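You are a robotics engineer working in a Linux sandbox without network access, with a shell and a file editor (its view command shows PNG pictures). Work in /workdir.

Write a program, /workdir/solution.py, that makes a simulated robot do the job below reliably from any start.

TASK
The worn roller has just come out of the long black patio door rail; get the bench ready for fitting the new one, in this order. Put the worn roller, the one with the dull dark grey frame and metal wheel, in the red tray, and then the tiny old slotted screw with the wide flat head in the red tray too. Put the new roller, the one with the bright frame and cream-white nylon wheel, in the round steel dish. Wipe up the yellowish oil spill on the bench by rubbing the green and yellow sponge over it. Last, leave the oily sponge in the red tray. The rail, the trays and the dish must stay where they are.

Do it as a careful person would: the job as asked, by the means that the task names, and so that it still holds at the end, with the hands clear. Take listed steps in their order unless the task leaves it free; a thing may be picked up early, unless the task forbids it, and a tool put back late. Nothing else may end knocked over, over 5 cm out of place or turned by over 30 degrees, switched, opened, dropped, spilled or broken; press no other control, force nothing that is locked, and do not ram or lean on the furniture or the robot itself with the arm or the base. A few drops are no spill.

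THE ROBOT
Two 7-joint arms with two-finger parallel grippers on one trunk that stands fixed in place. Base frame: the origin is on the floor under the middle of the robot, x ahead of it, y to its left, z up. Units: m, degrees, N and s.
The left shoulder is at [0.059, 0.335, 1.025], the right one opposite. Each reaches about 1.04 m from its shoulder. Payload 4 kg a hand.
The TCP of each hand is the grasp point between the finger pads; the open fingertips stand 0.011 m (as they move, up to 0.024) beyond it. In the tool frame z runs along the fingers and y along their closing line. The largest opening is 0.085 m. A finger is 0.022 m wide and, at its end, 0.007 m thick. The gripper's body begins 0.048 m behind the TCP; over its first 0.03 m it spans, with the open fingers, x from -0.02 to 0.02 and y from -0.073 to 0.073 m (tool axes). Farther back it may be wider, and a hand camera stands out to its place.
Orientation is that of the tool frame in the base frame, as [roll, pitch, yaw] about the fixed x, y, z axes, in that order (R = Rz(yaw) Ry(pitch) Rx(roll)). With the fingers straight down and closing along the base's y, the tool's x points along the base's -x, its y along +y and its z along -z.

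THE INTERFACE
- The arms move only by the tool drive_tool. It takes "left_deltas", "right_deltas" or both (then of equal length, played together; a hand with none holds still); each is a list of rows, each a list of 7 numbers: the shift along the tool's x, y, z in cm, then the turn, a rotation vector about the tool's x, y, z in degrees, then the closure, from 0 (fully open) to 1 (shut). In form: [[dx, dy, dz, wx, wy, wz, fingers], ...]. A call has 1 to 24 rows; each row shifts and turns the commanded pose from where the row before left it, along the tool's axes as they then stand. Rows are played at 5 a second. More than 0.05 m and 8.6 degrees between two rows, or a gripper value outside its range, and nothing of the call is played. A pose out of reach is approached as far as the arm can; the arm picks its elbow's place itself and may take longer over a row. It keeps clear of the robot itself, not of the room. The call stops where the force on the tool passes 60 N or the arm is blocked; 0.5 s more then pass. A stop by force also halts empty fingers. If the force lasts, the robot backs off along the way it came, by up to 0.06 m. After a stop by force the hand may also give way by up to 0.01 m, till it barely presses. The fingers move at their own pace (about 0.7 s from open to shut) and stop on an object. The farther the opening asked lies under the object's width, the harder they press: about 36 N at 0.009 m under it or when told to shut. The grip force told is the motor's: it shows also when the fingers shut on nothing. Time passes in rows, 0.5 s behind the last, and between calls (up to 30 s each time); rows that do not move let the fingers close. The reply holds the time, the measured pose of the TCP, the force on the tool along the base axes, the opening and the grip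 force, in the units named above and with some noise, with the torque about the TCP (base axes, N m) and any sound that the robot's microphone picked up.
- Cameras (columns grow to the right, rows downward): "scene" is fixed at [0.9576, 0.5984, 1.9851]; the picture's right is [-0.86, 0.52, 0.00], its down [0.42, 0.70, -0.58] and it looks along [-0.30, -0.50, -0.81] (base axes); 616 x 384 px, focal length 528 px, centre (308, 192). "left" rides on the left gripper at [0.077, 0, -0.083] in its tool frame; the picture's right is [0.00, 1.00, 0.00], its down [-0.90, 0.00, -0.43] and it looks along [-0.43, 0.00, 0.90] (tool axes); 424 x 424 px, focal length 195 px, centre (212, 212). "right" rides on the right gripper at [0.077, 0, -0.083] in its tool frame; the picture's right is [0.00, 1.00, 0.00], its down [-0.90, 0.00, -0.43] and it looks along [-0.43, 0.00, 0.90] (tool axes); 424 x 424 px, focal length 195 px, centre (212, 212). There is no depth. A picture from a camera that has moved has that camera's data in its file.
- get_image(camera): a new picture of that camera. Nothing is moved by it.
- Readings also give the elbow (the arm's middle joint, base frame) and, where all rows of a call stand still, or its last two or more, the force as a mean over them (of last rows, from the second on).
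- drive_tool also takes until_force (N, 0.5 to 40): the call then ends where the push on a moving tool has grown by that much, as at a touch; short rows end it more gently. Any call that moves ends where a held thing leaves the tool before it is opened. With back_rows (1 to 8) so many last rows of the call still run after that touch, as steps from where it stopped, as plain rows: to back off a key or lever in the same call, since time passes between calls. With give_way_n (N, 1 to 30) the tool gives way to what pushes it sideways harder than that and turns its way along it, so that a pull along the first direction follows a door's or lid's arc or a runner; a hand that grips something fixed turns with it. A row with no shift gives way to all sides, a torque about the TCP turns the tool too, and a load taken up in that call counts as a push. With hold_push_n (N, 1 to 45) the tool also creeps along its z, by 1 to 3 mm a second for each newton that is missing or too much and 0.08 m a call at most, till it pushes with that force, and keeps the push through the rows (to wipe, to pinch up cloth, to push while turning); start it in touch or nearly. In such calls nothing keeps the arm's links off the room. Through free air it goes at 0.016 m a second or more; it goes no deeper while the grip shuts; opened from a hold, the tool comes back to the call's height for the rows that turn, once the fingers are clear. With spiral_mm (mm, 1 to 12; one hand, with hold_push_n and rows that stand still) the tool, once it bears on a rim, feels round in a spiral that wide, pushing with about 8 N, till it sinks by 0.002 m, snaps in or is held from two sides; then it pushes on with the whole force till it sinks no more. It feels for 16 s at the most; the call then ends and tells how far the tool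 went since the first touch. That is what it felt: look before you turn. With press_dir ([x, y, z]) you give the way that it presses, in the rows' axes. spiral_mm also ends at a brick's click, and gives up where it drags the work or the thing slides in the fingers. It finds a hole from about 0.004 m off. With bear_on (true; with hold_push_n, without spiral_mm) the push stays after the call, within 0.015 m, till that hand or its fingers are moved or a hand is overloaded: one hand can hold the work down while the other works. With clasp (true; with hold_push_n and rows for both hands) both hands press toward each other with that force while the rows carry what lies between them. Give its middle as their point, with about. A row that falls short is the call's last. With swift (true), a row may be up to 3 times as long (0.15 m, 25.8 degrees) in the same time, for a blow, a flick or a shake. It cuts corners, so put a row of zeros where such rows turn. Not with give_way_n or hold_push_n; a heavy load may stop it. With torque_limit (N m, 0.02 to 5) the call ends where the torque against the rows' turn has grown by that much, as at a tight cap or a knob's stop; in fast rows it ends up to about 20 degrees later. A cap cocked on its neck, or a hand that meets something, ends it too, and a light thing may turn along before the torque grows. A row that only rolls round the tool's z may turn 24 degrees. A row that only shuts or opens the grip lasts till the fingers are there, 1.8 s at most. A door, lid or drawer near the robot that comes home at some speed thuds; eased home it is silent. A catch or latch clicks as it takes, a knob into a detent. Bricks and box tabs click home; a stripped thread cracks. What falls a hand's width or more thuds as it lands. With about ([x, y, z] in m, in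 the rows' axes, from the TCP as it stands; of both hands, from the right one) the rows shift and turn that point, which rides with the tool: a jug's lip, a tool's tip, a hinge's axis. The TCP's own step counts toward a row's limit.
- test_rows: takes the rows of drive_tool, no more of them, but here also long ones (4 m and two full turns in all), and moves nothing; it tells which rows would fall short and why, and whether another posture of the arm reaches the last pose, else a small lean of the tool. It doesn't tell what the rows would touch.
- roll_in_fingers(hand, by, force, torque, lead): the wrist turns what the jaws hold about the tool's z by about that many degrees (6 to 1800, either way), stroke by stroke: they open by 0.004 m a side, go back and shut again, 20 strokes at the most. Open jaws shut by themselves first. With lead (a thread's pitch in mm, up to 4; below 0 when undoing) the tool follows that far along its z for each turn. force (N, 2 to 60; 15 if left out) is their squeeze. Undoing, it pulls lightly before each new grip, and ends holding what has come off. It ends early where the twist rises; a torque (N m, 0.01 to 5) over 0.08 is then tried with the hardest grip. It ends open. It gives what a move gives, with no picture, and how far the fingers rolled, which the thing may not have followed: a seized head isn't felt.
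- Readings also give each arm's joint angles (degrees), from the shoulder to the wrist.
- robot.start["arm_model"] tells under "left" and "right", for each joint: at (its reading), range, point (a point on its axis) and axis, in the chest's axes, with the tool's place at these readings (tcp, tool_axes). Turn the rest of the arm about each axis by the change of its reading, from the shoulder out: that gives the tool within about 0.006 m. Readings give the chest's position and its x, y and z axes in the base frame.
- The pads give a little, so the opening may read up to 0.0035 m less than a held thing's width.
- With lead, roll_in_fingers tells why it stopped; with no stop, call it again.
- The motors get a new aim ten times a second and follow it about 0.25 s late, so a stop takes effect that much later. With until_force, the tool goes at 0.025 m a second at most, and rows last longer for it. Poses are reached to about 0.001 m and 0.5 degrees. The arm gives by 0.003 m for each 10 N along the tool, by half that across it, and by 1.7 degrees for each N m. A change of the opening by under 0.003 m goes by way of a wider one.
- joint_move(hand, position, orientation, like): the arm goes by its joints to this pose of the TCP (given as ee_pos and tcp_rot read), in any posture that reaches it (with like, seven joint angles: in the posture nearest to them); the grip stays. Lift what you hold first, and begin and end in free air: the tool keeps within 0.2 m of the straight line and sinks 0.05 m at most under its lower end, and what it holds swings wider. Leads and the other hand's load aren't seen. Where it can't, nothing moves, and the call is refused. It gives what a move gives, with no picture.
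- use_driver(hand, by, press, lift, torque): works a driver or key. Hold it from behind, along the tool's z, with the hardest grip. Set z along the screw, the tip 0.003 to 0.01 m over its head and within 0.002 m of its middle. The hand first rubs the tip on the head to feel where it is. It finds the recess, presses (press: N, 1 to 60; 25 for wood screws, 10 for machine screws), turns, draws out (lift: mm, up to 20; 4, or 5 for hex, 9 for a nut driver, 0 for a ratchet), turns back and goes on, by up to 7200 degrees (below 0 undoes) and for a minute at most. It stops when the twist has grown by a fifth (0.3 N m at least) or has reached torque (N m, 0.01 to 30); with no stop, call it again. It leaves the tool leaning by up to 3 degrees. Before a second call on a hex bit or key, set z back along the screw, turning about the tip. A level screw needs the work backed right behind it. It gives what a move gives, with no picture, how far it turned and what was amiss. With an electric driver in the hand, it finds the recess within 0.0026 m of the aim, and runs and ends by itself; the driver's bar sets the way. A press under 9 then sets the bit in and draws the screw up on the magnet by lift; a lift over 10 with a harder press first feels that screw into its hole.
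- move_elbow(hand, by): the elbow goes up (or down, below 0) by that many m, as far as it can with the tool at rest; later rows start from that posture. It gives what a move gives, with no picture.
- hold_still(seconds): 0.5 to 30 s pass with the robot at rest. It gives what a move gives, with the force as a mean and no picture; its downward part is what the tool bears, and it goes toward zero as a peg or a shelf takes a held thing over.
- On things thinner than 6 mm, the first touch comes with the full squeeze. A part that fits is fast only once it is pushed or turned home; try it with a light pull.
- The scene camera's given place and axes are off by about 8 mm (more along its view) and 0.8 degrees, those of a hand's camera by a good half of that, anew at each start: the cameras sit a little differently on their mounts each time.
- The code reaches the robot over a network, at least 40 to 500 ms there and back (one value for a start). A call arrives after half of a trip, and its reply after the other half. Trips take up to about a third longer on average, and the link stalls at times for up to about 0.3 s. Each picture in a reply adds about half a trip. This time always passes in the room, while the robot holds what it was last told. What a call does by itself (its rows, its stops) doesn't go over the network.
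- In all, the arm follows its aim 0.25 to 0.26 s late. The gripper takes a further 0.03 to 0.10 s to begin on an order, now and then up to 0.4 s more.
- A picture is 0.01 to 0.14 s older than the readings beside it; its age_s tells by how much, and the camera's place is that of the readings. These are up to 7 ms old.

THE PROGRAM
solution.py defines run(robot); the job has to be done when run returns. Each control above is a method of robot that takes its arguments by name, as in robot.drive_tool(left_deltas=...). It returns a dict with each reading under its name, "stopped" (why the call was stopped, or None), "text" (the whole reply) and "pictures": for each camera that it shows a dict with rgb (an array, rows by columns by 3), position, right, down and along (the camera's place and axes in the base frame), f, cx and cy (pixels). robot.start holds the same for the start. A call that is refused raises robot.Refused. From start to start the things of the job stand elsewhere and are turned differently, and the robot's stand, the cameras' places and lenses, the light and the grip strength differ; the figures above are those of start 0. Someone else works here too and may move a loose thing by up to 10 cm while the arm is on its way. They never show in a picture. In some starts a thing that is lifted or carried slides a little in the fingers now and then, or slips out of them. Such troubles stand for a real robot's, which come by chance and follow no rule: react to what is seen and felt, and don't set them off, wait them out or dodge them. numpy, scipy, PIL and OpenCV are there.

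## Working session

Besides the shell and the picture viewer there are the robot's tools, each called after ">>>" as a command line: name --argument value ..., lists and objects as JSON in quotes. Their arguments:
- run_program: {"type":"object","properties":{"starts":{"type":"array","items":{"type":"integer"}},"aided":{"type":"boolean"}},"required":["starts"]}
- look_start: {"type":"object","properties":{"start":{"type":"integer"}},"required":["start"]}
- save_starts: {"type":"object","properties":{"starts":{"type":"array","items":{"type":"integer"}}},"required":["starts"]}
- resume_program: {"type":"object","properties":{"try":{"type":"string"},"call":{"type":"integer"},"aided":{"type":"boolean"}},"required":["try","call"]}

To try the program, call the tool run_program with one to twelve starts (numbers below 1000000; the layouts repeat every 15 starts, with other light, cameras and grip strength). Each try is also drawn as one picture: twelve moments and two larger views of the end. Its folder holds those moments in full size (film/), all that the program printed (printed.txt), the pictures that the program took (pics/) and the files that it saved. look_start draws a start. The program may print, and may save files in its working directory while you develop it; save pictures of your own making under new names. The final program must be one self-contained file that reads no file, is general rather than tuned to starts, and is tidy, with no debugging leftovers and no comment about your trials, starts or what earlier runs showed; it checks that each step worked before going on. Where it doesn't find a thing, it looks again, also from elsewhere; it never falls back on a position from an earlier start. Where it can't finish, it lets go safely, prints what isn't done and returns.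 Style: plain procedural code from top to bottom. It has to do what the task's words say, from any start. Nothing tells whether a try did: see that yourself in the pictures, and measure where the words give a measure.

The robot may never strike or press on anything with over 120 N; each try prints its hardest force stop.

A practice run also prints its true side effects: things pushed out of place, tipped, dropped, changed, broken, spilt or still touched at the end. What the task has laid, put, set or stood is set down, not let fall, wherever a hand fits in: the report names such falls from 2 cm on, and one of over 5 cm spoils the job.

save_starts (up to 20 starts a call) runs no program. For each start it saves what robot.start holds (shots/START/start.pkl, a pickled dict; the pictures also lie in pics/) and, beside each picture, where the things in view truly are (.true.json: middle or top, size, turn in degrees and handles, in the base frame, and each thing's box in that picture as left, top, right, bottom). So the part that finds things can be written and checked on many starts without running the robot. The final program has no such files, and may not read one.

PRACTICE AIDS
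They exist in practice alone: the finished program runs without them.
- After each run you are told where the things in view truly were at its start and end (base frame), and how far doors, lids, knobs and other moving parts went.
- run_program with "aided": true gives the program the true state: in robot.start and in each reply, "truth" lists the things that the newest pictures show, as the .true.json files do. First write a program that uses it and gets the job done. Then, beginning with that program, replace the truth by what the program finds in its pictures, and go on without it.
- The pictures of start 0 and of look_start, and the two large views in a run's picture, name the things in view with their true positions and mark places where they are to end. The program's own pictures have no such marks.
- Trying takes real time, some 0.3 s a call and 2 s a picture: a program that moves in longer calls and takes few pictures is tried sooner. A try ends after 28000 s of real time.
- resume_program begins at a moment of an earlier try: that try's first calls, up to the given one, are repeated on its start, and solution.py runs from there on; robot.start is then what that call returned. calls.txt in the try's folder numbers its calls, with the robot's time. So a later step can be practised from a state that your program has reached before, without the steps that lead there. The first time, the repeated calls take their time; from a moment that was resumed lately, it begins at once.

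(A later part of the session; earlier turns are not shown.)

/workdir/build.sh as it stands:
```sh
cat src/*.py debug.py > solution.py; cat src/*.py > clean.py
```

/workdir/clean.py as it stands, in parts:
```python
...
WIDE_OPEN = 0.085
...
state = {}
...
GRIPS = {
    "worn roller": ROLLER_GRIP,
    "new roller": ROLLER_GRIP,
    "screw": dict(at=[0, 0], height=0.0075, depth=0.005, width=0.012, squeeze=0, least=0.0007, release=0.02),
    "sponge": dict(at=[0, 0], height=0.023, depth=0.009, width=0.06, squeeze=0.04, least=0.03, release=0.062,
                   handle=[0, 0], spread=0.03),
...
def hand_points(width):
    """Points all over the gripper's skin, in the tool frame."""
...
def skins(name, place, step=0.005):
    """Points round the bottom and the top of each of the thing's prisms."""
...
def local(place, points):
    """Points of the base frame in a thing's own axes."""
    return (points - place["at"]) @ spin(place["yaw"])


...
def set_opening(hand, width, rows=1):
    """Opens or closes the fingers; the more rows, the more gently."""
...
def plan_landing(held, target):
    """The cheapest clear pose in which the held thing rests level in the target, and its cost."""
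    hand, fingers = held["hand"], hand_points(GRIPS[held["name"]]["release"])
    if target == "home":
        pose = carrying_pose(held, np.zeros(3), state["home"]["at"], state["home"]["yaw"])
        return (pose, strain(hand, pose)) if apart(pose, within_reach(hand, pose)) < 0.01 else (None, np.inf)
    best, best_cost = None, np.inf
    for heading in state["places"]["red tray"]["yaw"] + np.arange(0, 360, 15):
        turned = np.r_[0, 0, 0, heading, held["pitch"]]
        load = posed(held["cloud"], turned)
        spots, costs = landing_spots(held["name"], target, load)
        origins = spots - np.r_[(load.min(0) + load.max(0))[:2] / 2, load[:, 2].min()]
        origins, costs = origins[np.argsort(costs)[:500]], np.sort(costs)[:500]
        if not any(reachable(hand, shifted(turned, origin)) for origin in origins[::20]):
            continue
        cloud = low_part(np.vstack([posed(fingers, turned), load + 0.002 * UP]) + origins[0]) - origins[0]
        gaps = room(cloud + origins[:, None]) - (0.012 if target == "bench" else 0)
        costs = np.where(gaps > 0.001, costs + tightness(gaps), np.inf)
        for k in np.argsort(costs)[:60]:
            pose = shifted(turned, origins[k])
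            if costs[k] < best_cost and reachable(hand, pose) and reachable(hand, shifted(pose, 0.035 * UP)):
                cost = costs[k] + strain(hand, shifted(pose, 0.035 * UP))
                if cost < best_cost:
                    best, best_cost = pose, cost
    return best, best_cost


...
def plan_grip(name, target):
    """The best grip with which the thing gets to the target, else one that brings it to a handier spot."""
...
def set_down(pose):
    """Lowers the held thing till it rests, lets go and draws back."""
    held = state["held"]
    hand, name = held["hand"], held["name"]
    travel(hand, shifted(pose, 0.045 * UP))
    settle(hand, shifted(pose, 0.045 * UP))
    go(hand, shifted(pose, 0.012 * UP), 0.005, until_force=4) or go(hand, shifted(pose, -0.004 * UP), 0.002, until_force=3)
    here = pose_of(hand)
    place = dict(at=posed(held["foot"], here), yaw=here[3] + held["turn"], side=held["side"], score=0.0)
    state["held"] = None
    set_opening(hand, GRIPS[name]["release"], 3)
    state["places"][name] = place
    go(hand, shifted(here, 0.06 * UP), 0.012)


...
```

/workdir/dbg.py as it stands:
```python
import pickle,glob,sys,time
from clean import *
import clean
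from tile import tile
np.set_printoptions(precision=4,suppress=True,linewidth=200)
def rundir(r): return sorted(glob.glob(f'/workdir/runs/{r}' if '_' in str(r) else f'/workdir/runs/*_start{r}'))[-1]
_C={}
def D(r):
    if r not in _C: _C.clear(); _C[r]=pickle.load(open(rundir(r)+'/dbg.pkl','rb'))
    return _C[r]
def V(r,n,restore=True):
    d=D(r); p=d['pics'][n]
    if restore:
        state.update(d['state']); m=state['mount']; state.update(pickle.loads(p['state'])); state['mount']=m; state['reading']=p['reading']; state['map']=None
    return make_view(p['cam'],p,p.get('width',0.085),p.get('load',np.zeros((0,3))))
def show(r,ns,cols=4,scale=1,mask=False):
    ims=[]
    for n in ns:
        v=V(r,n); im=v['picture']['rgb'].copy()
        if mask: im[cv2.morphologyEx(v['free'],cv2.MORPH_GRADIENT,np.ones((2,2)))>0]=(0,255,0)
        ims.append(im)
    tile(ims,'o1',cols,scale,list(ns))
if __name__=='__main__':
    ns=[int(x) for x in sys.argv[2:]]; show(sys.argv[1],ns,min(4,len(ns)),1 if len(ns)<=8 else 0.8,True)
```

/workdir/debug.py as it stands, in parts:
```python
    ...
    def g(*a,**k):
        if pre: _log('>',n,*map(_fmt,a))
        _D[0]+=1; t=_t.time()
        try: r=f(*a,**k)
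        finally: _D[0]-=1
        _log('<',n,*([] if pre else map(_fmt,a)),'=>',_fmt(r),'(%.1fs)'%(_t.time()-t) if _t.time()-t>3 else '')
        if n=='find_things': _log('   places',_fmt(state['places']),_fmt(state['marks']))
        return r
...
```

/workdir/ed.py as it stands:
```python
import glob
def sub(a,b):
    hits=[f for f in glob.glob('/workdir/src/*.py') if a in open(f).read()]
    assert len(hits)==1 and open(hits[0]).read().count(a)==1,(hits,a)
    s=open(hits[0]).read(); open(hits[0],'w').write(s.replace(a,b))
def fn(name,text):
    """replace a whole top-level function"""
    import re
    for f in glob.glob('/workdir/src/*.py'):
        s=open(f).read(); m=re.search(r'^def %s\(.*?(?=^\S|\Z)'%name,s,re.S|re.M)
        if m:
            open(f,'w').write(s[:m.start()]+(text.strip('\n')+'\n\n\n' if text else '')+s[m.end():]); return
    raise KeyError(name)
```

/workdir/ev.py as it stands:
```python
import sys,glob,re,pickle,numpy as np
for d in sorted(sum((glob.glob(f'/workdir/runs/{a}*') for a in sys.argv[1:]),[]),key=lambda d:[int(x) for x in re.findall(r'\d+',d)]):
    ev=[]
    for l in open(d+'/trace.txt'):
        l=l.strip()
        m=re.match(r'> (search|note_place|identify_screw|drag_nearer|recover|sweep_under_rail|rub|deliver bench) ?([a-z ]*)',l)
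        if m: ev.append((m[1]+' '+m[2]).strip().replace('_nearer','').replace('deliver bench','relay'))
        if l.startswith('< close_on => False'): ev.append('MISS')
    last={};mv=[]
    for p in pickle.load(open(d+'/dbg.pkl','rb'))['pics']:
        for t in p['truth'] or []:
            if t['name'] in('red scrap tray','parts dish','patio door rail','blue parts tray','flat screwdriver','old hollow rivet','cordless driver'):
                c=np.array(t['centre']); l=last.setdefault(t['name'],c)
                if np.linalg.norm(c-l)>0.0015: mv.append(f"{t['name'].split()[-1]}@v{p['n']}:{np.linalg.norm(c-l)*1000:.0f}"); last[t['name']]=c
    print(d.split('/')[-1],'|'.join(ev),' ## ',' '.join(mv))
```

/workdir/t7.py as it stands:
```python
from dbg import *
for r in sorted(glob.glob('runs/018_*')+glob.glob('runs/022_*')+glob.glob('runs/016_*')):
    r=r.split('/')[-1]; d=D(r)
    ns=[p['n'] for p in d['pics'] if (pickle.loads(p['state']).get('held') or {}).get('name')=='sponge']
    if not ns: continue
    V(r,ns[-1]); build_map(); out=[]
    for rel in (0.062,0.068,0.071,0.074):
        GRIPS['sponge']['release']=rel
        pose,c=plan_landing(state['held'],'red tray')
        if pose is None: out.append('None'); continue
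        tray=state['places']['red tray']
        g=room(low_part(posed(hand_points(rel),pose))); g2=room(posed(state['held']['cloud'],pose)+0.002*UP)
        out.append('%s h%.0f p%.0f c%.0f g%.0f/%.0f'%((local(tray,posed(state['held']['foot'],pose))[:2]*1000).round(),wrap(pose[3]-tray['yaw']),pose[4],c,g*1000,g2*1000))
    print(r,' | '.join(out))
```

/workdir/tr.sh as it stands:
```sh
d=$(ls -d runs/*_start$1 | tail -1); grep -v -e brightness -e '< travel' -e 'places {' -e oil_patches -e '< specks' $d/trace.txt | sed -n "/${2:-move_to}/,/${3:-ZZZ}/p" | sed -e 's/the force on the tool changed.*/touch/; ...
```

```bash
cd /workdir; python - <<'E'
from ed import *
sub('''    hand, fingers = held["hand"], hand_points(GRIPS[held["name"]]["release"])
''','''    hand, release = held["hand"], GRIPS[held["name"]]["release"]
    fingers = np.vstack([hand_points(release), hand_points(release - 0.012)])
''')
sub('least=0.03, release=0.062,','least=0.03, release=0.069,')
sub('''    set_opening(hand, GRIPS[name]["release"], 3)
''','''    set_opening(hand, GRIPS[name]["release"], 3)
    while state["reading"][hand + "_grasp_force"] > 0.5 and state["opening"][hand] < WIDE_OPEN:
        set_opening(hand, state["opening"][hand] + 0.004)
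''')
E
sh build.sh; sed -i 's/(0.062,0.068,0.071,0.074)/(0.067,0.069)/' t7.py; cat >> t7.py <<'E'
    n0=[p['n'] for p in d['pics'] if p['n']<ns[-1] and 'sponge' in pickle.loads(p['state'])['places']][-1]
    V(r,n0); g=plan_grip('sponge','red tray'); print('      grip',g and (g['hand'],g['pose'][3:],g['goal']), 'roller',(local(state['places']['red tray'],skins('worn roller',state['places']['worn roller'])[0])[:,0].max()*1000).round())
E
python t7.py
```

```text
016_start14 [26.  4.] h-90 p12 c35 g4/4 | [24. -8.] h-90 p12 c42 g4/4
      grip ('left', array([28.9684, 36.    ]), 'red tray') roller -9.0
018_start1 [24. -4.] h-90 p0 c30 g4/4 | [24. -4.] h-90 p0 c30 g4/4
      grip ('left', array([314.933,   0.   ]), 'red tray') roller -10.0
018_start2 None | None
      grip ('left', array([297.5158,  56.    ]), 'bench') roller -9.0
018_start3 [24. -0.] h-90 p44 c73 g2/2 | [24. -0.] h-90 p44 c73 g2/2
      grip ('left', array([269.9802,  44.    ]), 'red tray') roller -8.0
018_start4 [26.  0.] h-75 p32 c34 g6/6 | [26.  0.] h-75 p32 c34 g6/6
      grip ('right', array([91.389, 32.   ]), 'red tray') roller -15.0
018_start5 [26.  0.] h-90 p24 c40 g4/4 | [26.  0.] h-90 p24 c40 g4/4
      grip ('left', array([10.8373, 48.    ]), 'red tray') roller -8.0
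022_start10 [26.  0.] h-75 p48 c53 g4/4 | [26.  0.] h-75 p48 c53 g4/4
      grip ('right', array([ 0.0032, 48.    ]), 'red tray') roller -13.0
022_start11 [28. -0.] h-75 p32 c44 g4/4 | [26.  2.] h-75 p32 c45 g4/4
      grip ('right', array([96.617, 32.   ]), 'red tray') roller -12.0
022_start12 [26. -0.] h-90 p40 c48 g4/4 | [26. -0.] h-90 p40 c48 g4/4
      grip ('left', array([293.1932,  40.    ]), 'red tray') roller -7.0
022_start13 [24. -0.] h-90 p20 c25 g6/6 | [24. -0.] h-90 p20 c39 g4/6
      grip ('left', array([358.5117,  24.    ]), 'red tray') roller -13.0
022_start6 [26.  0.] h-75 p24 c41 g4/4 | [22. -0.] h-90 p24 c41 g4/4
      grip ('left', array([338.5558,  24.    ]), 'red tray') roller -14.0
022_start7 [22.  0.] h-90 p41 c36 g6/6 | [22.  0.] h-90 p41 c36 g6/6
      grip ('left', array([326.9213,  40.    ]), 'red tray') roller -14.0
022_start8 [26.  0.] h-75 p32 c44 g4/4 | [26.  0.] h-75 p32 c44 g4/4
      grip ('left', array([270.0107,  32.    ]), 'red tray') roller -13.0
022_start9 [22.  0.] h-90 p44 c37 g6/6 | [26. -0.] h-75 p44 c50 g4/4
      grip ('left', array([334.1579,  44.    ]), 'red tray') roller -18.0
```

>>> run_program --starts '[120,121,122,123,124,125,126,127]' --aided true

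```text
start 120: the program ran to its end; ended at 295 s after 131 calls; force stops 0; side effects: none; picture: runs/026_start120/film.png
truly, at the start (base frame, m): worn door roller middle [0.518, 0.133, 0.918], turned -70.0 degrees; red scrap tray middle [0.73, 0.22, 0.875], turned -90.0 degrees; old slotted screw middle [0.737, -0.081, 0.868], turned -77.0 degrees; new nylon roller middle [0.809, -0.09, 0.867], turned 63.0 degrees; parts dish middle [0.526, -0.133, 0.882], turned 87.0 degrees; sponge middle [0.77, 0.07, 0.876]; worn wheel at the rail's vice end middle [0.502, 0.149, 0.918], turned to 0.0 degrees (shut 0.0, open 360.0); deck board offcut middle [0.538, 0.284, 0.872], turned -90.0 degrees; driver chuck middle [0.503, -0.379, 0.885], turned to -0.0 degrees (shut 0.0, open 360.0); torque collar middle [0.501, -0.406, 0.885], turned to 80.0 degrees (shut 0.0, open 240.0)
truly, at the end (base frame, m): worn door roller middle [0.721, 0.197, 0.871], turned 0.0 degrees; red scrap tray middle [0.73, 0.22, 0.875], turned -90.0 degrees; old slotted screw middle [0.766, 0.202, 0.872], turned -46.0 degrees; new nylon roller middle [0.528, -0.127, 0.871], turned 28.0 degrees; parts dish middle [0.526, -0.133, 0.882], turned 87.0 degrees; sponge middle [0.73, 0.244, 0.88]; direction switch middle [0.469, -0.456, 0.885], slid to 0.014 (shut 0.0, open 0.014); torque collar middle [0.501, -0.406, 0.885], turned to 80.0 degrees (shut 0.0, open 240.0); patio door rail middle [0.529, 0.52, 0.898], turned -90.0 degrees; driver chuck middle [0.503, -0.379, 0.885], turned to -0.0 degrees (shut 0.0, open 360.0); cordless driver middle [0.549, -0.47, 0.885], turned 86.0 degrees; driver trigger middle [0.539, -0.444, 0.885], slid to -0.0 (shut 0.0, open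 0.008); deck board offcut middle [0.538, 0.284, 0.872], turned -90.0 degrees; orange-latched battery middle [0.633, -0.476, 0.885], turned 86.0 degrees; orange front battery latch middle [0.643, -0.448, 0.885], turned to -0.0 degrees (shut 0.0, open 7.0)
truly, parts that move: worn wheel at the rail's vice end turns from 0 (shut) to 360 (open) degrees: 0 at the start, 0 to 1.3 on the way, 1.3 at the end; driver chuck turns from 0 (shut) to 360 (open) degrees: -0 at the start, -0 to -0 on the way, -0 at the end; torque collar turns from 0 (shut) to 240 (open) degrees: 80 at the start, 80 to 80 on the way, 80 at the end; direction switch slides from 0 (shut) to 14 (open) mm: 14 at the start, 14 to 14 on the way, 14 at the end; driver trigger slides from 0 (shut) to 8 (open) mm: -0 at the start, -0 to -0 on the way, -0 at the end; orange front battery latch turns from 0 (shut) to 7 (open) degrees: -0 at the start, -0 to -0 on the way, -0 at the end; nylon roller wheel turns from 0 (shut) to 360 (open) degrees: -0 at the start, -0 to 3.9 on the way, 3.9 at the end; pliers handle turns from 0 (shut) to 26 (open) degrees: 11 at the start, 11 to 11 on the way, 11 at the end
The job is done.

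start 121: the program ran to its end; ended at 204 s after 68 calls; force stops 0; side effects: sponge was laid on the spill, not wiped over it; picture: runs/026_start121/film.png
truly, at the start (base frame, m): worn door roller middle [0.308, 0.495, 0.918], turned -25.0 degrees; red scrap tray middle [0.396, 0.707, 0.875], turned -45.0 degrees; old slotted screw middle [0.32, 0.665, 0.868], turned -155.0 degrees; new nylon roller middle [0.768, 0.678, 0.867], turned -18.0 degrees; parts dish middle [0.532, 0.271, 0.882], turned -179.0 degrees; sponge middle [0.53, 0.629, 0.876]; worn wheel at the rail's vice end middle [0.285, 0.496, 0.918], turned to 0.0 degrees (shut 0.0, open 360.0); deck board offcut middle [0.215, 0.617, 0.872], turned -45.0 degrees; driver chuck middle [0.659, 0.124, 0.885], turned to -0.0 degrees (shut 0.0, open 360.0); old hollow rivet middle [0.46, 0.7, 0.866], turned -45.0 degrees; torque collar middle [0.677, 0.103, 0.885], turned to 80.0 degrees (shut 0.0, open 240.0); direction switch middle [0.69, 0.045, 0.885], slid to 0.014 (shut 0.0, open 0.014); driver trigger middle [0.73, 0.103, 0.885], slid to -0.0 (shut 0.0, open 0.008); cordless driver middle [0.755, 0.091, 0.885], turned 131.0 degrees; blue parts tray middle [0.622, 0.7, 0.868], turned 45.0 degrees
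truly, at the end (base frame, m): worn door roller middle [0.308, 0.495, 0.918], turned -25.0 degrees; red scrap tray middle [0.396, 0.707, 0.875], turned -45.0 degrees; old slotted screw middle [0.32, 0.665, 0.868], turned -155.0 degrees; new nylon roller middle [0.768, 0.678, 0.867], turned -18.0 degrees; parts dish middle [0.532, 0.271, 0.882], turned -179.0 degrees; sponge middle [0.53, 0.629, 0.876]; worn wheel at the rail's vice end middle [0.285, 0.496, 0.918], turned to 0.0 degrees (shut 0.0, open 360.0); deck board offcut middle [0.215, 0.617, 0.872], turned -45.0 degrees; old hollow rivet middle [0.46, 0.7, 0.866], turned -45.0 degrees; new hollow rivet middle [0.592, 0.689, 0.866], turned -127.0 degrees
truly, parts that move: worn wheel at the rail's vice end turns from 0 (shut) to 360 (open) degrees: 0 at the start, 0 to 0 on the way, 0 at the end; driver chuck turns from 0 (shut) to 360 (open) degrees: -0 at the start, -0 to -0 on the way, -0 at the end; torque collar turns from 0 (shut) to 240 (open) degrees: 80 at the start, 80 to 80 on the way, 80 at the end; direction switch slides from 0 (shut) to 14 (open) mm: 14 at the start, 14 to 14 on the way, 14 at the end; driver trigger slides from 0 (shut) to 8 (open) mm: -0 at the start, -0 to -0 on the way, -0 at the end; orange front battery latch turns from 0 (shut) to 7 (open) degrees: -0 at the start, -0 to -0 on the way, -0 at the end; pliers handle turns from 0 (shut) to 26 (open) degrees: 11 at the start, 11 to 11 on the way, 11 at the end; nylon roller wheel turns from 0 (shut) to 360 (open) degrees: -0 at the start, -0 to -0 on the way, -0 at the end
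Stopped: not found: new roller, worn roller. Not done: worn roller into the red tray; screw into the red tray; new roller into the dish; wiping up the oil; sponge into the red tray; the last check.

start 122: the program ran to its end; ended at 415 s after 157 calls; force stops 0; side effects: none; picture: runs/026_start122/film.png
truly, at the start (base frame, m): worn door roller middle [0.518, 0.083, 0.918], turned -70.0 degrees; red scrap tray middle [0.73, 0.17, 0.875], turned -90.0 degrees; new nylon roller middle [0.732, -0.133, 0.867], turned -56.0 degrees; parts dish middle [0.51, -0.243, 0.882], turned -167.0 degrees; sponge middle [0.847, -0.142, 0.876]; worn wheel at the rail's vice end middle [0.502, 0.099, 0.918], turned to 0.0 degrees (shut 0.0, open 360.0); deck board offcut middle [0.538, 0.234, 0.872], turned -90.0 degrees; driver chuck middle [0.503, -0.428, 0.885], turned to -0.0 degrees (shut 0.0, open 360.0)
truly, at the end (base frame, m): worn door roller middle [0.719, 0.146, 0.871], turned -1.0 degrees; red scrap tray middle [0.73, 0.17, 0.875], turned -90.0 degrees; new nylon roller middle [0.516, -0.236, 0.871], turned 0.0 degrees; parts dish middle [0.51, -0.243, 0.882], turned -167.0 degrees; sponge middle [0.734, 0.195, 0.88]; direction switch middle [0.469, -0.506, 0.885], slid to 0.014 (shut 0.0, open 0.014); torque collar middle [0.502, -0.456, 0.885], turned to 80.0 degrees (shut 0.0, open 240.0); driver chuck middle [0.503, -0.428, 0.885], turned to -0.0 degrees (shut 0.0, open 360.0); patio door rail middle [0.529, 0.47, 0.898], turned -90.0 degrees; cordless driver middle [0.549, -0.52, 0.885], turned 86.0 degrees; driver trigger middle [0.539, -0.494, 0.885], slid to -0.0 (shut 0.0, open 0.008); nylon roller wheel middle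 [0.496, -0.246, 0.871], turned to -0.8 degrees (shut 0.0, open 360.0); orange front battery latch middle [0.643, -0.498, 0.885], turned to -0.0 degrees (shut 0.0, open 7.0); orange-latched battery middle [0.633, -0.526, 0.885], turned 86.0 degrees; deck board offcut middle [0.538, 0.234, 0.872], turned -90.0 degrees
truly, parts that move: worn wheel at the rail's vice end turns from 0 (shut) to 360 (open) degrees: 0 at the start, 0 to 2.2 on the way, 2.2 at the end; driver chuck turns from 0 (shut) to 360 (open) degrees: -0 at the start, -0 to -0 on the way, -0 at the end; direction switch slides from 0 (shut) to 14 (open) mm: 14 at the start, 14 to 14 on the way, 14 at the end; torque collar turns from 0 (shut) to 240 (open) degrees: 80 at the start, 80 to 80 on the way, 80 at the end; driver trigger slides from 0 (shut) to 8 (open) mm: -0 at the start, -0 to -0 on the way, -0 at the end; orange front battery latch turns from 0 (shut) to 7 (open) degrees: -0 at the start, -0 to -0 on the way, -0 at the end; nylon roller wheel turns from 0 (shut) to 360 (open) degrees: -0 at the start, -1.2 to -0 on the way, -0.8 at the end; pliers handle turns from 0 (shut) to 26 (open) degrees: 11 at the start, 11 to 11 on the way, 11 at the end
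The job is done.

start 123: the program ran to its end; ended at 323 s after 131 calls; force stops 0; side effects: none; picture: runs/026_start123/film.png
truly, at the start (base frame, m): worn door roller middle [0.518, 0.083, 0.918], turned -70.0 degrees; red scrap tray middle [0.73, 0.17, 0.875], turned -90.0 degrees; old slotted screw middle [0.562, 0.016, 0.868], turned 0.0 degrees; new nylon roller middle [0.592, -0.17, 0.867], turned -60.0 degrees; parts dish middle [0.58, -0.338, 0.882], turned -19.0 degrees; sponge middle [0.77, 0.02, 0.876]; worn wheel at the rail's vice end middle [0.502, 0.099, 0.918], turned to 0.0 degrees (shut 0.0, open 360.0); deck board offcut middle [0.538, 0.234, 0.872], turned -90.0 degrees; nylon roller wheel middle [0.574, -0.157, 0.867], turned to -0.0 degrees (shut 0.0, open 360.0); driver chuck middle [0.503, -0.429, 0.885], turned to -0.0 degrees (shut 0.0, open 360.0); torque collar middle [0.501, -0.456, 0.885], turned to 80.0 degrees (shut 0.0, open 240.0); patio door rail middle [0.529, 0.47, 0.898], turned -90.0 degrees; direction switch middle [0.469, -0.506, 0.885], slid to 0.014 (shut 0.0, open 0.014); driver trigger middle [0.539, -0.494, 0.885], slid to -0.0 (shut 0.0, open 0.008); cordless driver middle [0.549, -0.52, 0.885], turned 86.0 degrees
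truly, at the end (base frame, m): worn door roller middle [0.732, 0.127, 0.871], turned -45.0 degrees; red scrap tray middle [0.73, 0.171, 0.875], turned -90.0 degrees; old slotted screw middle [0.771, 0.153, 0.872], turned 45.0 degrees; new nylon roller middle [0.587, -0.333, 0.871], turned 0.0 degrees; parts dish middle [0.58, -0.338, 0.882], turned -19.0 degrees; sponge middle [0.73, 0.196, 0.88]; direction switch middle [0.469, -0.506, 0.885], slid to 0.014 (shut 0.0, open 0.014); torque collar middle [0.501, -0.456, 0.885], turned to 80.0 degrees (shut 0.0, open 240.0); patio door rail middle [0.529, 0.47, 0.898], turned -90.0 degrees; driver chuck middle [0.503, -0.429, 0.885], turned to -0.0 degrees (shut 0.0, open 360.0); cordless driver middle [0.549, -0.52, 0.885], turned 86.0 degrees; driver trigger middle [0.539, -0.494, 0.885], slid to -0.0 (shut 0.0, open 0.008); nylon roller wheel middle [0.566, -0.342, 0.871], turned to 0.2 degrees (shut 0.0, open 360.0); orange front battery latch middle [0.643, -0.498, 0.885], turned to -0.0 degrees (shut 0.0, open 7.0); orange-latched battery middle [0.633, -0.526, 0.885], turned 86.0 degrees; deck board offcut middle [0.538, 0.234, 0.872], turned -90.0 degrees
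truly, parts that move: worn wheel at the rail's vice end turns from 0 (shut) to 360 (open) degrees: 0 at the start, 0 to 1.8 on the way, 1.8 at the end; nylon roller wheel turns from 0 (shut) to 360 (open) degrees: -0 at the start, -0.3 to 0.2 on the way, 0.2 at the end; driver chuck turns from 0 (shut) to 360 (open) degrees: -0 at the start, -0 to -0 on the way, -0 at the end; torque collar turns from 0 (shut) to 240 (open) degrees: 80 at the start, 80 to 80 on the way, 80 at the end; direction switch slides from 0 (shut) to 14 (open) mm: 14 at the start, 14 to 14 on the way, 14 at the end; driver trigger slides from 0 (shut) to 8 (open) mm: -0 at the start, -0 to -0 on the way, -0 at the end; orange front battery latch turns from 0 (shut) to 7 (open) degrees: -0 at the start, -0 to -0 on the way, -0 at the end; pliers handle turns from 0 (shut) to 26 (open) degrees: 11 at the start, 11 to 11 on the way, 11 at the end
The job is done.

start 124: the program ran to its end; ended at 333 s after 155 calls; force stops 0; side effects: none; picture: runs/026_start124/film.png
truly, at the start (base frame, m): worn door roller middle [0.468, 0.083, 0.918], turned -70.0 degrees; red scrap tray middle [0.68, 0.17, 0.875], turned -90.0 degrees; old slotted screw middle [0.452, -0.176, 0.868], turned -177.0 degrees; new nylon roller middle [0.927, -0.079, 0.867], turned 150.0 degrees; parts dish middle [0.495, -0.289, 0.882], turned 102.0 degrees; sponge middle [0.726, -0.108, 0.876]; worn wheel at the rail's vice end middle [0.452, 0.099, 0.918], turned to 0.0 degrees (shut 0.0, open 360.0); deck board offcut middle [0.488, 0.234, 0.872], turned -90.0 degrees; driver chuck middle [0.453, -0.429, 0.885], turned to -0.0 degrees (shut 0.0, open 360.0); torque collar middle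 [0.451, -0.456, 0.885], turned to 80.0 degrees (shut 0.0, open 240.0); driver trigger middle [0.489, -0.494, 0.885], slid to -0.0 (shut 0.0, open 0.008); direction switch middle [0.419, -0.506, 0.885], slid to 0.014 (shut 0.0, open 0.014); cordless driver middle [0.499, -0.52, 0.885], turned 86.0 degrees; patio door rail middle [0.479, 0.47, 0.898], turned -90.0 degrees; orange front battery latch middle [0.593, -0.498, 0.885], turned to -0.0 degrees (shut 0.0, open 7.0)
truly, at the end (base frame, m): worn door roller middle [0.679, 0.126, 0.871], turned -46.0 degrees; red scrap tray middle [0.681, 0.17, 0.875], turned -90.0 degrees; old slotted screw middle [0.723, 0.154, 0.872], turned -57.0 degrees; new nylon roller middle [0.489, -0.295, 0.871], turned 179.0 degrees; parts dish middle [0.495, -0.289, 0.882], turned 102.0 degrees; sponge middle [0.68, 0.195, 0.88]; patio door rail middle [0.479, 0.47, 0.898], turned -90.0 degrees; direction switch middle [0.419, -0.506, 0.885], slid to 0.014 (shut 0.0, open 0.014); torque collar middle [0.451, -0.456, 0.885], turned to 80.0 degrees (shut 0.0, open 240.0); driver chuck middle [0.453, -0.429, 0.885], turned to -0.0 degrees (shut 0.0, open 360.0); cordless driver middle [0.499, -0.52, 0.885], turned 86.0 degrees; driver trigger middle [0.489, -0.494, 0.885], slid to -0.0 (shut 0.0, open 0.008); orange-latched battery middle [0.583, -0.526, 0.885], turned 86.0 degrees; nylon roller wheel middle [0.51, -0.286, 0.871], turned to -4.2 degrees (shut 0.0, open 360.0); deck board offcut middle [0.488, 0.234, 0.872], turned -90.0 degrees; deck board offcut middle [0.494, 0.772, 0.872], turned -86.0 degrees
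truly, parts that move: worn wheel at the rail's vice end turns from 0 (shut) to 360 (open) degrees: 0 at the start, 0 to 1.5 on the way, 1.5 at the end; driver chuck turns from 0 (shut) to 360 (open) degrees: -0 at the start, -0 to -0 on the way, -0 at the end; torque collar turns from 0 (shut) to 240 (open) degrees: 80 at the start, 80 to 80 on the way, 80 at the end; driver trigger slides from 0 (shut) to 8 (open) mm: -0 at the start, -0 to -0 on the way, -0 at the end; direction switch slides from 0 (shut) to 14 (open) mm: 14 at the start, 14 to 14 on the way, 14 at the end; orange front battery latch turns from 0 (shut) to 7 (open) degrees: -0 at the start, -0 to -0 on the way, -0 at the end; nylon roller wheel turns from 0 (shut) to 360 (open) degrees: -0 at the start, -6 to -0 on the way, -4.2 at the end; pliers handle turns from 0 (shut) to 26 (open) degrees: 11 at the start, 11 to 11 on the way, 11 at the end
The job is done.

start 125: the program ran to its end; ended at 309 s after 138 calls; force stops 0; side effects: none; picture: runs/026_start125/film.png
truly, at the start (base frame, m): worn door roller middle [0.518, 0.083, 0.918], turned -70.0 degrees; red scrap tray middle [0.73, 0.17, 0.875], turned -90.0 degrees; old slotted screw middle [0.511, -0.137, 0.868], turned 152.0 degrees; new nylon roller middle [0.874, -0.165, 0.867], turned -8.0 degrees; parts dish middle [0.585, -0.323, 0.882], turned -93.0 degrees; sponge middle [0.623, -0.157, 0.876]; worn wheel at the rail's vice end middle [0.502, 0.099, 0.918], turned to 0.0 degrees (shut 0.0, open 360.0); deck board offcut middle [0.538, 0.234, 0.872], turned -90.0 degrees; driver chuck middle [0.503, -0.429, 0.885], turned to -0.0 degrees (shut 0.0, open 360.0); torque collar middle [0.501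, -0.456, 0.885], turned to 80.0 degrees (shut 0.0, open 240.0); direction switch middle [0.469, -0.506, 0.885], slid to 0.014 (shut 0.0, open 0.014); driver trigger middle [0.539, -0.494, 0.885], slid to -0.0 (shut 0.0, open 0.008); patio door rail middle [0.529, 0.47, 0.898], turned -90.0 degrees; cordless driver middle [0.549, -0.52, 0.885], turned 86.0 degrees
truly, at the end (base frame, m): worn door roller middle [0.729, 0.135, 0.871], turned -30.0 degrees; red scrap tray middle [0.73, 0.17, 0.875], turned -90.0 degrees; old slotted screw middle [0.77, 0.153, 0.872], turned -163.0 degrees; new nylon roller middle [0.596, -0.318, 0.871], turned 0.0 degrees; parts dish middle [0.585, -0.323, 0.882], turned -93.0 degrees; sponge middle [0.729, 0.195, 0.88]; direction switch middle [0.469, -0.506, 0.885], slid to 0.014 (shut 0.0, open 0.014); torque collar middle [0.501, -0.456, 0.885], turned to 80.0 degrees (shut 0.0, open 240.0); driver chuck middle [0.503, -0.429, 0.885], turned to -0.0 degrees (shut 0.0, open 360.0); patio door rail middle [0.529, 0.47, 0.898], turned -90.0 degrees; cordless driver middle [0.549, -0.52, 0.885], turned 86.0 degrees; driver trigger middle [0.539, -0.494, 0.885], slid to -0.0 (shut 0.0, open 0.008); nylon roller wheel middle [0.576, -0.327, 0.871], turned to 4.4 degrees (shut 0.0, open 360.0); orange front battery latch middle [0.643, -0.498, 0.885], turned to -0.0 degrees (shut 0.0, open 7.0); orange-latched battery middle [0.633, -0.526, 0.885], turned 86.0 degrees; deck board offcut middle [0.538, 0.234, 0.872], turned -90.0 degrees
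truly, parts that move: worn wheel at the rail's vice end turns from 0 (shut) to 360 (open) degrees: 0 at the start, 0 to 1.3 on the way, 1.3 at the end; driver chuck turns from 0 (shut) to 360 (open) degrees: -0 at the start, -0 to -0 on the way, -0 at the end; torque collar turns from 0 (shut) to 240 (open) degrees: 80 at the start, 80 to 80 on the way, 80 at the end; direction switch slides from 0 (shut) to 14 (open) mm: 14 at the start, 14 to 14 on the way, 14 at the end; driver trigger slides from 0 (shut) to 8 (open) mm: -0 at the start, -0 to -0 on the way, -0 at the end; orange front battery latch turns from 0 (shut) to 7 (open) degrees: -0 at the start, -0 to -0 on the way, -0 at the end; nylon roller wheel turns from 0 (shut) to 360 (open) degrees: -0 at the start, -0 to 4.4 on the way, 4.4 at the end; pliers handle turns from 0 (shut) to 26 (open) degrees: 11 at the start, 11 to 11 on the way, 11 at the end
The job is done.

start 126: the program ran to its end; ended at 574 s after 263 calls; force stops 0; side effects: none; picture: runs/026_start126/film.png
truly, at the start (base frame, m): worn door roller middle [0.468, 0.133, 0.918], turned -70.0 degrees; red scrap tray middle [0.68, 0.22, 0.875], turned -90.0 degrees; old slotted screw middle [0.454, 0.097, 0.868], turned 40.0 degrees; new nylon roller middle [0.739, -0.071, 0.867], turned -140.0 degrees; parts dish middle [0.488, -0.228, 0.882], turned -139.0 degrees; sponge middle [0.84, 0.222, 0.876]; worn wheel at the rail's vice end middle [0.452, 0.149, 0.918], turned to 0.0 degrees (shut 0.0, open 360.0); deck board offcut middle [0.488, 0.284, 0.872], turned -90.0 degrees; driver chuck middle [0.453, -0.378, 0.885], turned to -0.0 degrees (shut 0.0, open 360.0); torque collar middle [0.452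, -0.406, 0.885], turned to 80.0 degrees (shut 0.0, open 240.0); driver trigger middle [0.489, -0.444, 0.885], slid to -0.0 (shut 0.0, open 0.008); patio door rail middle [0.479, 0.52, 0.898], turned -90.0 degrees; nylon roller wheel middle [0.749, -0.051, 0.867], turned to -0.0 degrees (shut 0.0, open 360.0); cordless driver middle [0.499, -0.47, 0.885], turned 86.0 degrees; orange front battery latch middle [0.593, -0.448, 0.885], turned to -0.0 degrees (shut 0.0, open 7.0); flat screwdriver middle [0.751, -0.195, 0.873], turned 173.0 degrees
truly, at the end (base frame, m): worn door roller middle [0.683, 0.178, 0.871], turned -45.0 degrees; red scrap tray middle [0.68, 0.22, 0.875], turned -90.0 degrees; new nylon roller middle [0.485, -0.236, 0.871], turned -166.0 degrees; parts dish middle [0.488, -0.228, 0.882], turned -139.0 degrees; sponge middle [0.679, 0.25, 0.88]; direction switch middle [0.419, -0.456, 0.885], slid to 0.014 (shut 0.0, open 0.014); torque collar middle [0.452, -0.406, 0.885], turned to 80.0 degrees (shut 0.0, open 240.0); patio door rail middle [0.479, 0.52, 0.898], turned -90.0 degrees; cordless driver middle [0.499, -0.47, 0.885], turned 86.0 degrees; driver chuck middle [0.453, -0.378, 0.885], turned to -0.0 degrees (shut 0.0, open 360.0); driver trigger middle [0.489, -0.444, 0.885], slid to -0.0 (shut 0.0, open 0.008); orange-latched battery middle [0.583, -0.476, 0.885], turned 86.0 degrees; deck board offcut middle [0.488, 0.284, 0.872], turned -90.0 degrees; orange front battery latch middle [0.593, -0.448, 0.885], turned to -0.0 degrees (shut 0.0, open 7.0); nylon roller wheel middle [0.503, -0.222, 0.871], turned to 0.3 degrees (shut 0.0, open 360.0)
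truly, parts that move: worn wheel at the rail's vice end turns from 0 (shut) to 360 (open) degrees: 0 at the start, 0 to 3.2 on the way, 3.2 at the end; driver chuck turns from 0 (shut) to 360 (open) degrees: -0 at the start, -0 to -0 on the way, -0 at the end; torque collar turns from 0 (shut) to 240 (open) degrees: 80 at the start, 80 to 80 on the way, 80 at the end; driver trigger slides from 0 (shut) to 8 (open) mm: -0 at the start, -0 to -0 on the way, -0 at the end; nylon roller wheel turns from 0 (shut) to 360 (open) degrees: -0 at the start, -0.1 to 0.4 on the way, 0.3 at the end; orange front battery latch turns from 0 (shut) to 7 (open) degrees: -0 at the start, -0 to -0 on the way, -0 at the end; direction switch slides from 0 (shut) to 14 (open) mm: 14 at the start, 14 to 14 on the way, 14 at the end; pliers handle turns from 0 (shut) to 26 (open) degrees: 11 at the start, 11 to 11 on the way, 11 at the end
The job is done.

start 127: the program ran to its end; ended at 531 s after 274 calls; force stops 0; side effects: scrap tray was pushed out of place; driver was pushed out of place; board near was pushed out of place; screwdriver was pushed out of place; dish was pushed out of place; sponge was laid on the spill, not wiped over it; picture: runs/026_start127/film.png
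truly, at the start (base frame, m): worn door roller middle [0.518, 0.083, 0.918], turned -70.0 degrees; red scrap tray middle [0.73, 0.17, 0.875], turned -90.0 degrees; new nylon roller middle [0.82, -0.082, 0.867], turned 26.0 degrees; parts dish middle [0.572, -0.268, 0.882], turned -66.0 degrees; sponge middle [0.909, 0.195, 0.876]; worn wheel at the rail's vice end middle [0.502, 0.099, 0.918], turned to 0.0 degrees (shut 0.0, open 360.0); deck board offcut middle [0.538, 0.234, 0.872], turned -90.0 degrees; patio door rail middle [0.529, 0.47, 0.898], turned -90.0 degrees; driver chuck middle [0.503, -0.429, 0.885], turned to -0.0 degrees (shut 0.0, open 360.0); torque collar middle [0.501, -0.456, 0.885], turned to 80.0 degrees (shut 0.0, open 240.0)
truly, at the end (base frame, m): worn door roller middle [0.631, 0.478, 0.871], turned -92.0 degrees; red scrap tray middle [0.664, 0.509, 0.875], turned -139.0 degrees; new nylon roller middle [0.82, -0.082, 0.867], turned 26.0 degrees; parts dish middle [0.669, 0.217, 0.882], turned -46.0 degrees; sponge middle [0.967, 0.297, 0.876]; patio door rail middle [0.515, 0.488, 0.898], turned -92.0 degrees; deck board offcut middle [0.562, 0.319, 0.872], turned -55.0 degrees; worn wheel at the rail's vice end middle [0.622, 0.5, 0.871], turned to 1.9 degrees (shut 0.0, open 360.0); old hollow rivet middle [0.641, 0.436, 0.866], turned -140.0 degrees
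truly, parts that move: worn wheel at the rail's vice end turns from 0 (shut) to 360 (open) degrees: 0 at the start, 0 to 1.9 on the way, 1.9 at the end; driver chuck turns from 0 (shut) to 360 (open) degrees: -0 at the start, -7 to 70.1 on the way, 70.1 at the end; torque collar turns from 0 (shut) to 240 (open) degrees: 80 at the start, 79.5 to 80 on the way, 79.5 at the end; direction switch slides from 0 (shut) to 14 (open) mm: 14 at the start, 14 to 14 on the way, 14 at the end; driver trigger slides from 0 (shut) to 8 (open) mm: -0 at the start, -0 to -0 on the way, -0 at the end; orange front battery latch turns from 0 (shut) to 7 (open) degrees: -0 at the start, -0 to -0 on the way, -0 at the end; nylon roller wheel turns from 0 (shut) to 360 (open) degrees: -0 at the start, -0 to -0 on the way, -0 at the end; pliers handle turns from 0 (shut) to 26 (open) degrees: 11 at the start, 11 to 11 on the way, 11 at the end
Stopped: the screw could not be gripped. Not done: screw into the red tray; new roller into the dish; wiping up the oil; sponge into the red tray; the last check.
```

```bash
cd /workdir; python ev.py 026 | cut -c1-900; sh tr.sh 121 '#1 ' | grep -v '^#' | head -40
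```

```text
026_start120 identify_screw|rub  ##  
026_start121   ##  
026_start122 identify_screw|rub  ##  
026_start123 identify_screw|rub  ##  rivet@v27:2
026_start124 identify_screw|relay|rub  ##  
026_start125 identify_screw|rub  ##  
026_start126 identify_screw|identify_screw|sweep_under_rail|search screw|MISS|rub  ##  
026_start127 identify_screw|search screw|search screw|search screw|search screw|search screw|search screw|search screw|search screw|search screw|search screw|search screw|search screw|search screw|search screw|search screw|search screw|search screw|search screw|search screw|search screw|search screw|search screw|search screw|search screw|search screw|search screw|search screw|search screw|search screw|search screw|search screw  ##  tray@v21:183 dish@v21:504 driver@v21:708 rail@v21:23 tray@v22:15 dish@v22:10 driver@v22:148 tray@v23:103 driver@v23:163 rivet@v23:248 tray@v24:85 driver@v24:187 rail@v24:26 dish@v25:8 driver@v25:171 rivet@v30:107
 #1 right 24 t 5.5 [0.3615, -0.4031, 1.1581] F [-1.0, -0.4, -0.6] w 0.0853 g 0.0 
 #2 right 4 t 6.9 [0.3588, -0.4553, 1.1653] F [0.4, 0.2, -0.5] w 0.0853 g 0.1 
 #3 left 23 t 12.2 [0.3591, 0.4552, 1.1643] F [0.0, -0.6, -0.2] w 0.0847 g 0.0 
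 #5 right 19 t 17.4 [0.4985, 0.1983, 1.0203] F [-0.3, 0.8, -0.2] w 0.0853 g 0.1 
 #7 right 13 t 21.0 [0.6336, 0.2581, 1.0162] F [-0.5, -0.4, 0.3] w 0.0853 g 0.0 
 #9 right 7 t 23.5 [0.6463, 0.3543, 1.018] F [-0.6, -0.4, 0.3] w 0.0853 g 0.2 
 #11 right 8 t 26.3 [0.4485, 0.313, 1.017] F [0.6, 0.5, 1.2] w 0.0853 g 0.0 
 #13 right 11 t 29.5 [0.4009, 0.3305, 1.0173] F [0.2, 0.2, 0.0] w 0.0853 g 0.0 
 #15 right 22 t 34.8 [0.3598, -0.4543, 1.1657] F [-0.8, -0.7, -0.1] w 0.0853 g 0.1 
 #16 left 12 t 37.9 [0.2117, 0.4939, 1.0226] F [0.0, -0.4, -0.5] w 0.0847 g 0.1 
 #18 left 14 t 41.7 [0.2917, 0.6978, 1.0304] F [-1.2, -0.2, 0.9] w 0.0847 g 0.1 
 #20 left 7 t 44.1 [0.5181, 0.7621, 1.0203] F [-0.4, -0.2, 0.1] w 0.0847 g 0.1 
 #22 left 8 t 46.6 [0.4777, 0.493, 1.0311] F [-0.6, -0.4, -0.2] w 0.0847 g 0.1 
< guess_bench_height [v1,v2,v3,v4,v5] => 0.855 (3.2s)
 < spot blue tray [v1,v2,v3,v4,v5] [0.505 0.5119 0.855 ] 0.45 => {at=[0.6204 0.6989 0.855 ] score=0.51 yaw=45.29} 
 < spot sponge [v1,v2,v3,v4,v5] [0.505 0.5119 0.855 ] 0.45 => {at=[0.5293 0.6288 0.855 ] score=0.4535 yaw=134.3} 
 < spot screwdriver [v1,v2,v3,v4,v5] [0.505 0.5119 0.855 ] 0.45 => {at=[0.7397 0.4655 0.855 ] score=0.5922 yaw=-141.5} 
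 < spot new roller [v1,v2,v3,v4,v5] [0.505 0.5119 0.855 ] 0.45 => None (7.4s)
 < spot worn roller [v1,v2,v3,v4,v5] [0.505 0.5119 0.855 ] 0.45 => None (8.1s)
< find_things [v1,v2,v3,v4,v5] => [new roller,worn roller] (20.9s)
 #25 left 10 t 67.1 [0.3617, 0.4569, 1.1639] F [-0.2, -0.2, -0.3] w 0.0847 g 0.0 
 #26 right 18 t 71.5 [0.4981, 0.1994, 1.0887] F [0.5, 1.0, -0.6] w 0.0853 g 0.1 
 #28 right 13 t 75.1 [0.6186, 0.2435, 1.082] F [0.6, 0.2, -0.4] w 0.0853 g 0.1 
 #30 right 7 t 77.4 [0.6303, 0.3397, 1.0816] F [-0.3, 0.1, 0.0] w 0.0853 g 0.1 
 #32 right 8 t 80.0 [0.4506, 0.2962, 1.0828] F [-0.1, 0.2, -0.6] w 0.0853 g 0.0 
 #34 right 11 t 83.1 [0.4, 0.3286, 1.0825] F [0.1, -1.3, 0.2] w 0.0853 g 0.1 
 #36 right 21 t 88.3 [0.3627, -0.4562, 1.1701] F [-0.3, 1.3, -0.1] w 0.0853 g 0.1 
 #37 left 12 t 91.4 [0.2114, 0.4943, 1.0871] F [0.0, 0.6, 0.7] w 0.0847 g 0.0 
 #39 left 14 t 95.1 [0.2905, 0.6953, 1.0949] F [0.5, 0.0, -0.2] w 0.0847 g 0.0 
 #41 left 7 t 98.3 [0.5168, 0.7637, 1.0856] F [0.1, 0.0, 0.5] w 0.0847 g 0.2 
 #43 left 8 t 101.0 [0.4786, 0.4958, 1.0941] F [-0.7, 0.4, -0.8] w 0.0847 g 0.0 
 #45 left 13 t 105.3 [0.3356, 0.397, 1.0824] F [0.0, -0.2, -0.7] w 0.0847 g 0.0 
< guess_bench_height [v1,v2,v3,v4,v5] => 0.855 (7.0s)
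 < spot blue tray [v1,v2,v3,v4,v5] [0.505 0.5119 0.855 ] 0.45 => {at=[0.6209 0.6991 0.855 ] score=0.5292 yaw=45.04} 
 < spot sponge [v1,v2,v3,v4,v5] [0.505 0.5119 0.855 ] 0.45 => {at=[0.53 0.6292 0.855 ] score=0.5072 yaw=135.2} 
 < spot screwdriver [v1,v2,v3,v4,v5] [0.505 0.5119 0.855 ] 0.45 => {at=[0.7404 0.4653 0.855 ] score=0.5697 yaw=-141.6} (3.8s)
 < spot new roller [v1,v2,v3,v4,v5] [0.505 0.5119 0.855 ] 0.45 => None (15.4s)
 < spot worn roller [v1,v2,v3,v4,v5] [0.505 0.5119 0.855 ] 0.45 => None (7.3s)
< find_things [v1,v2,v3,v4,v5] => [new roller,worn roller] (33.8s)
 #47 left 7 t 132.4 [0.3591, 0.457, 1.1659] F [-0.2, -0.2, 0.3] w 0.0847 g 0.1 
```

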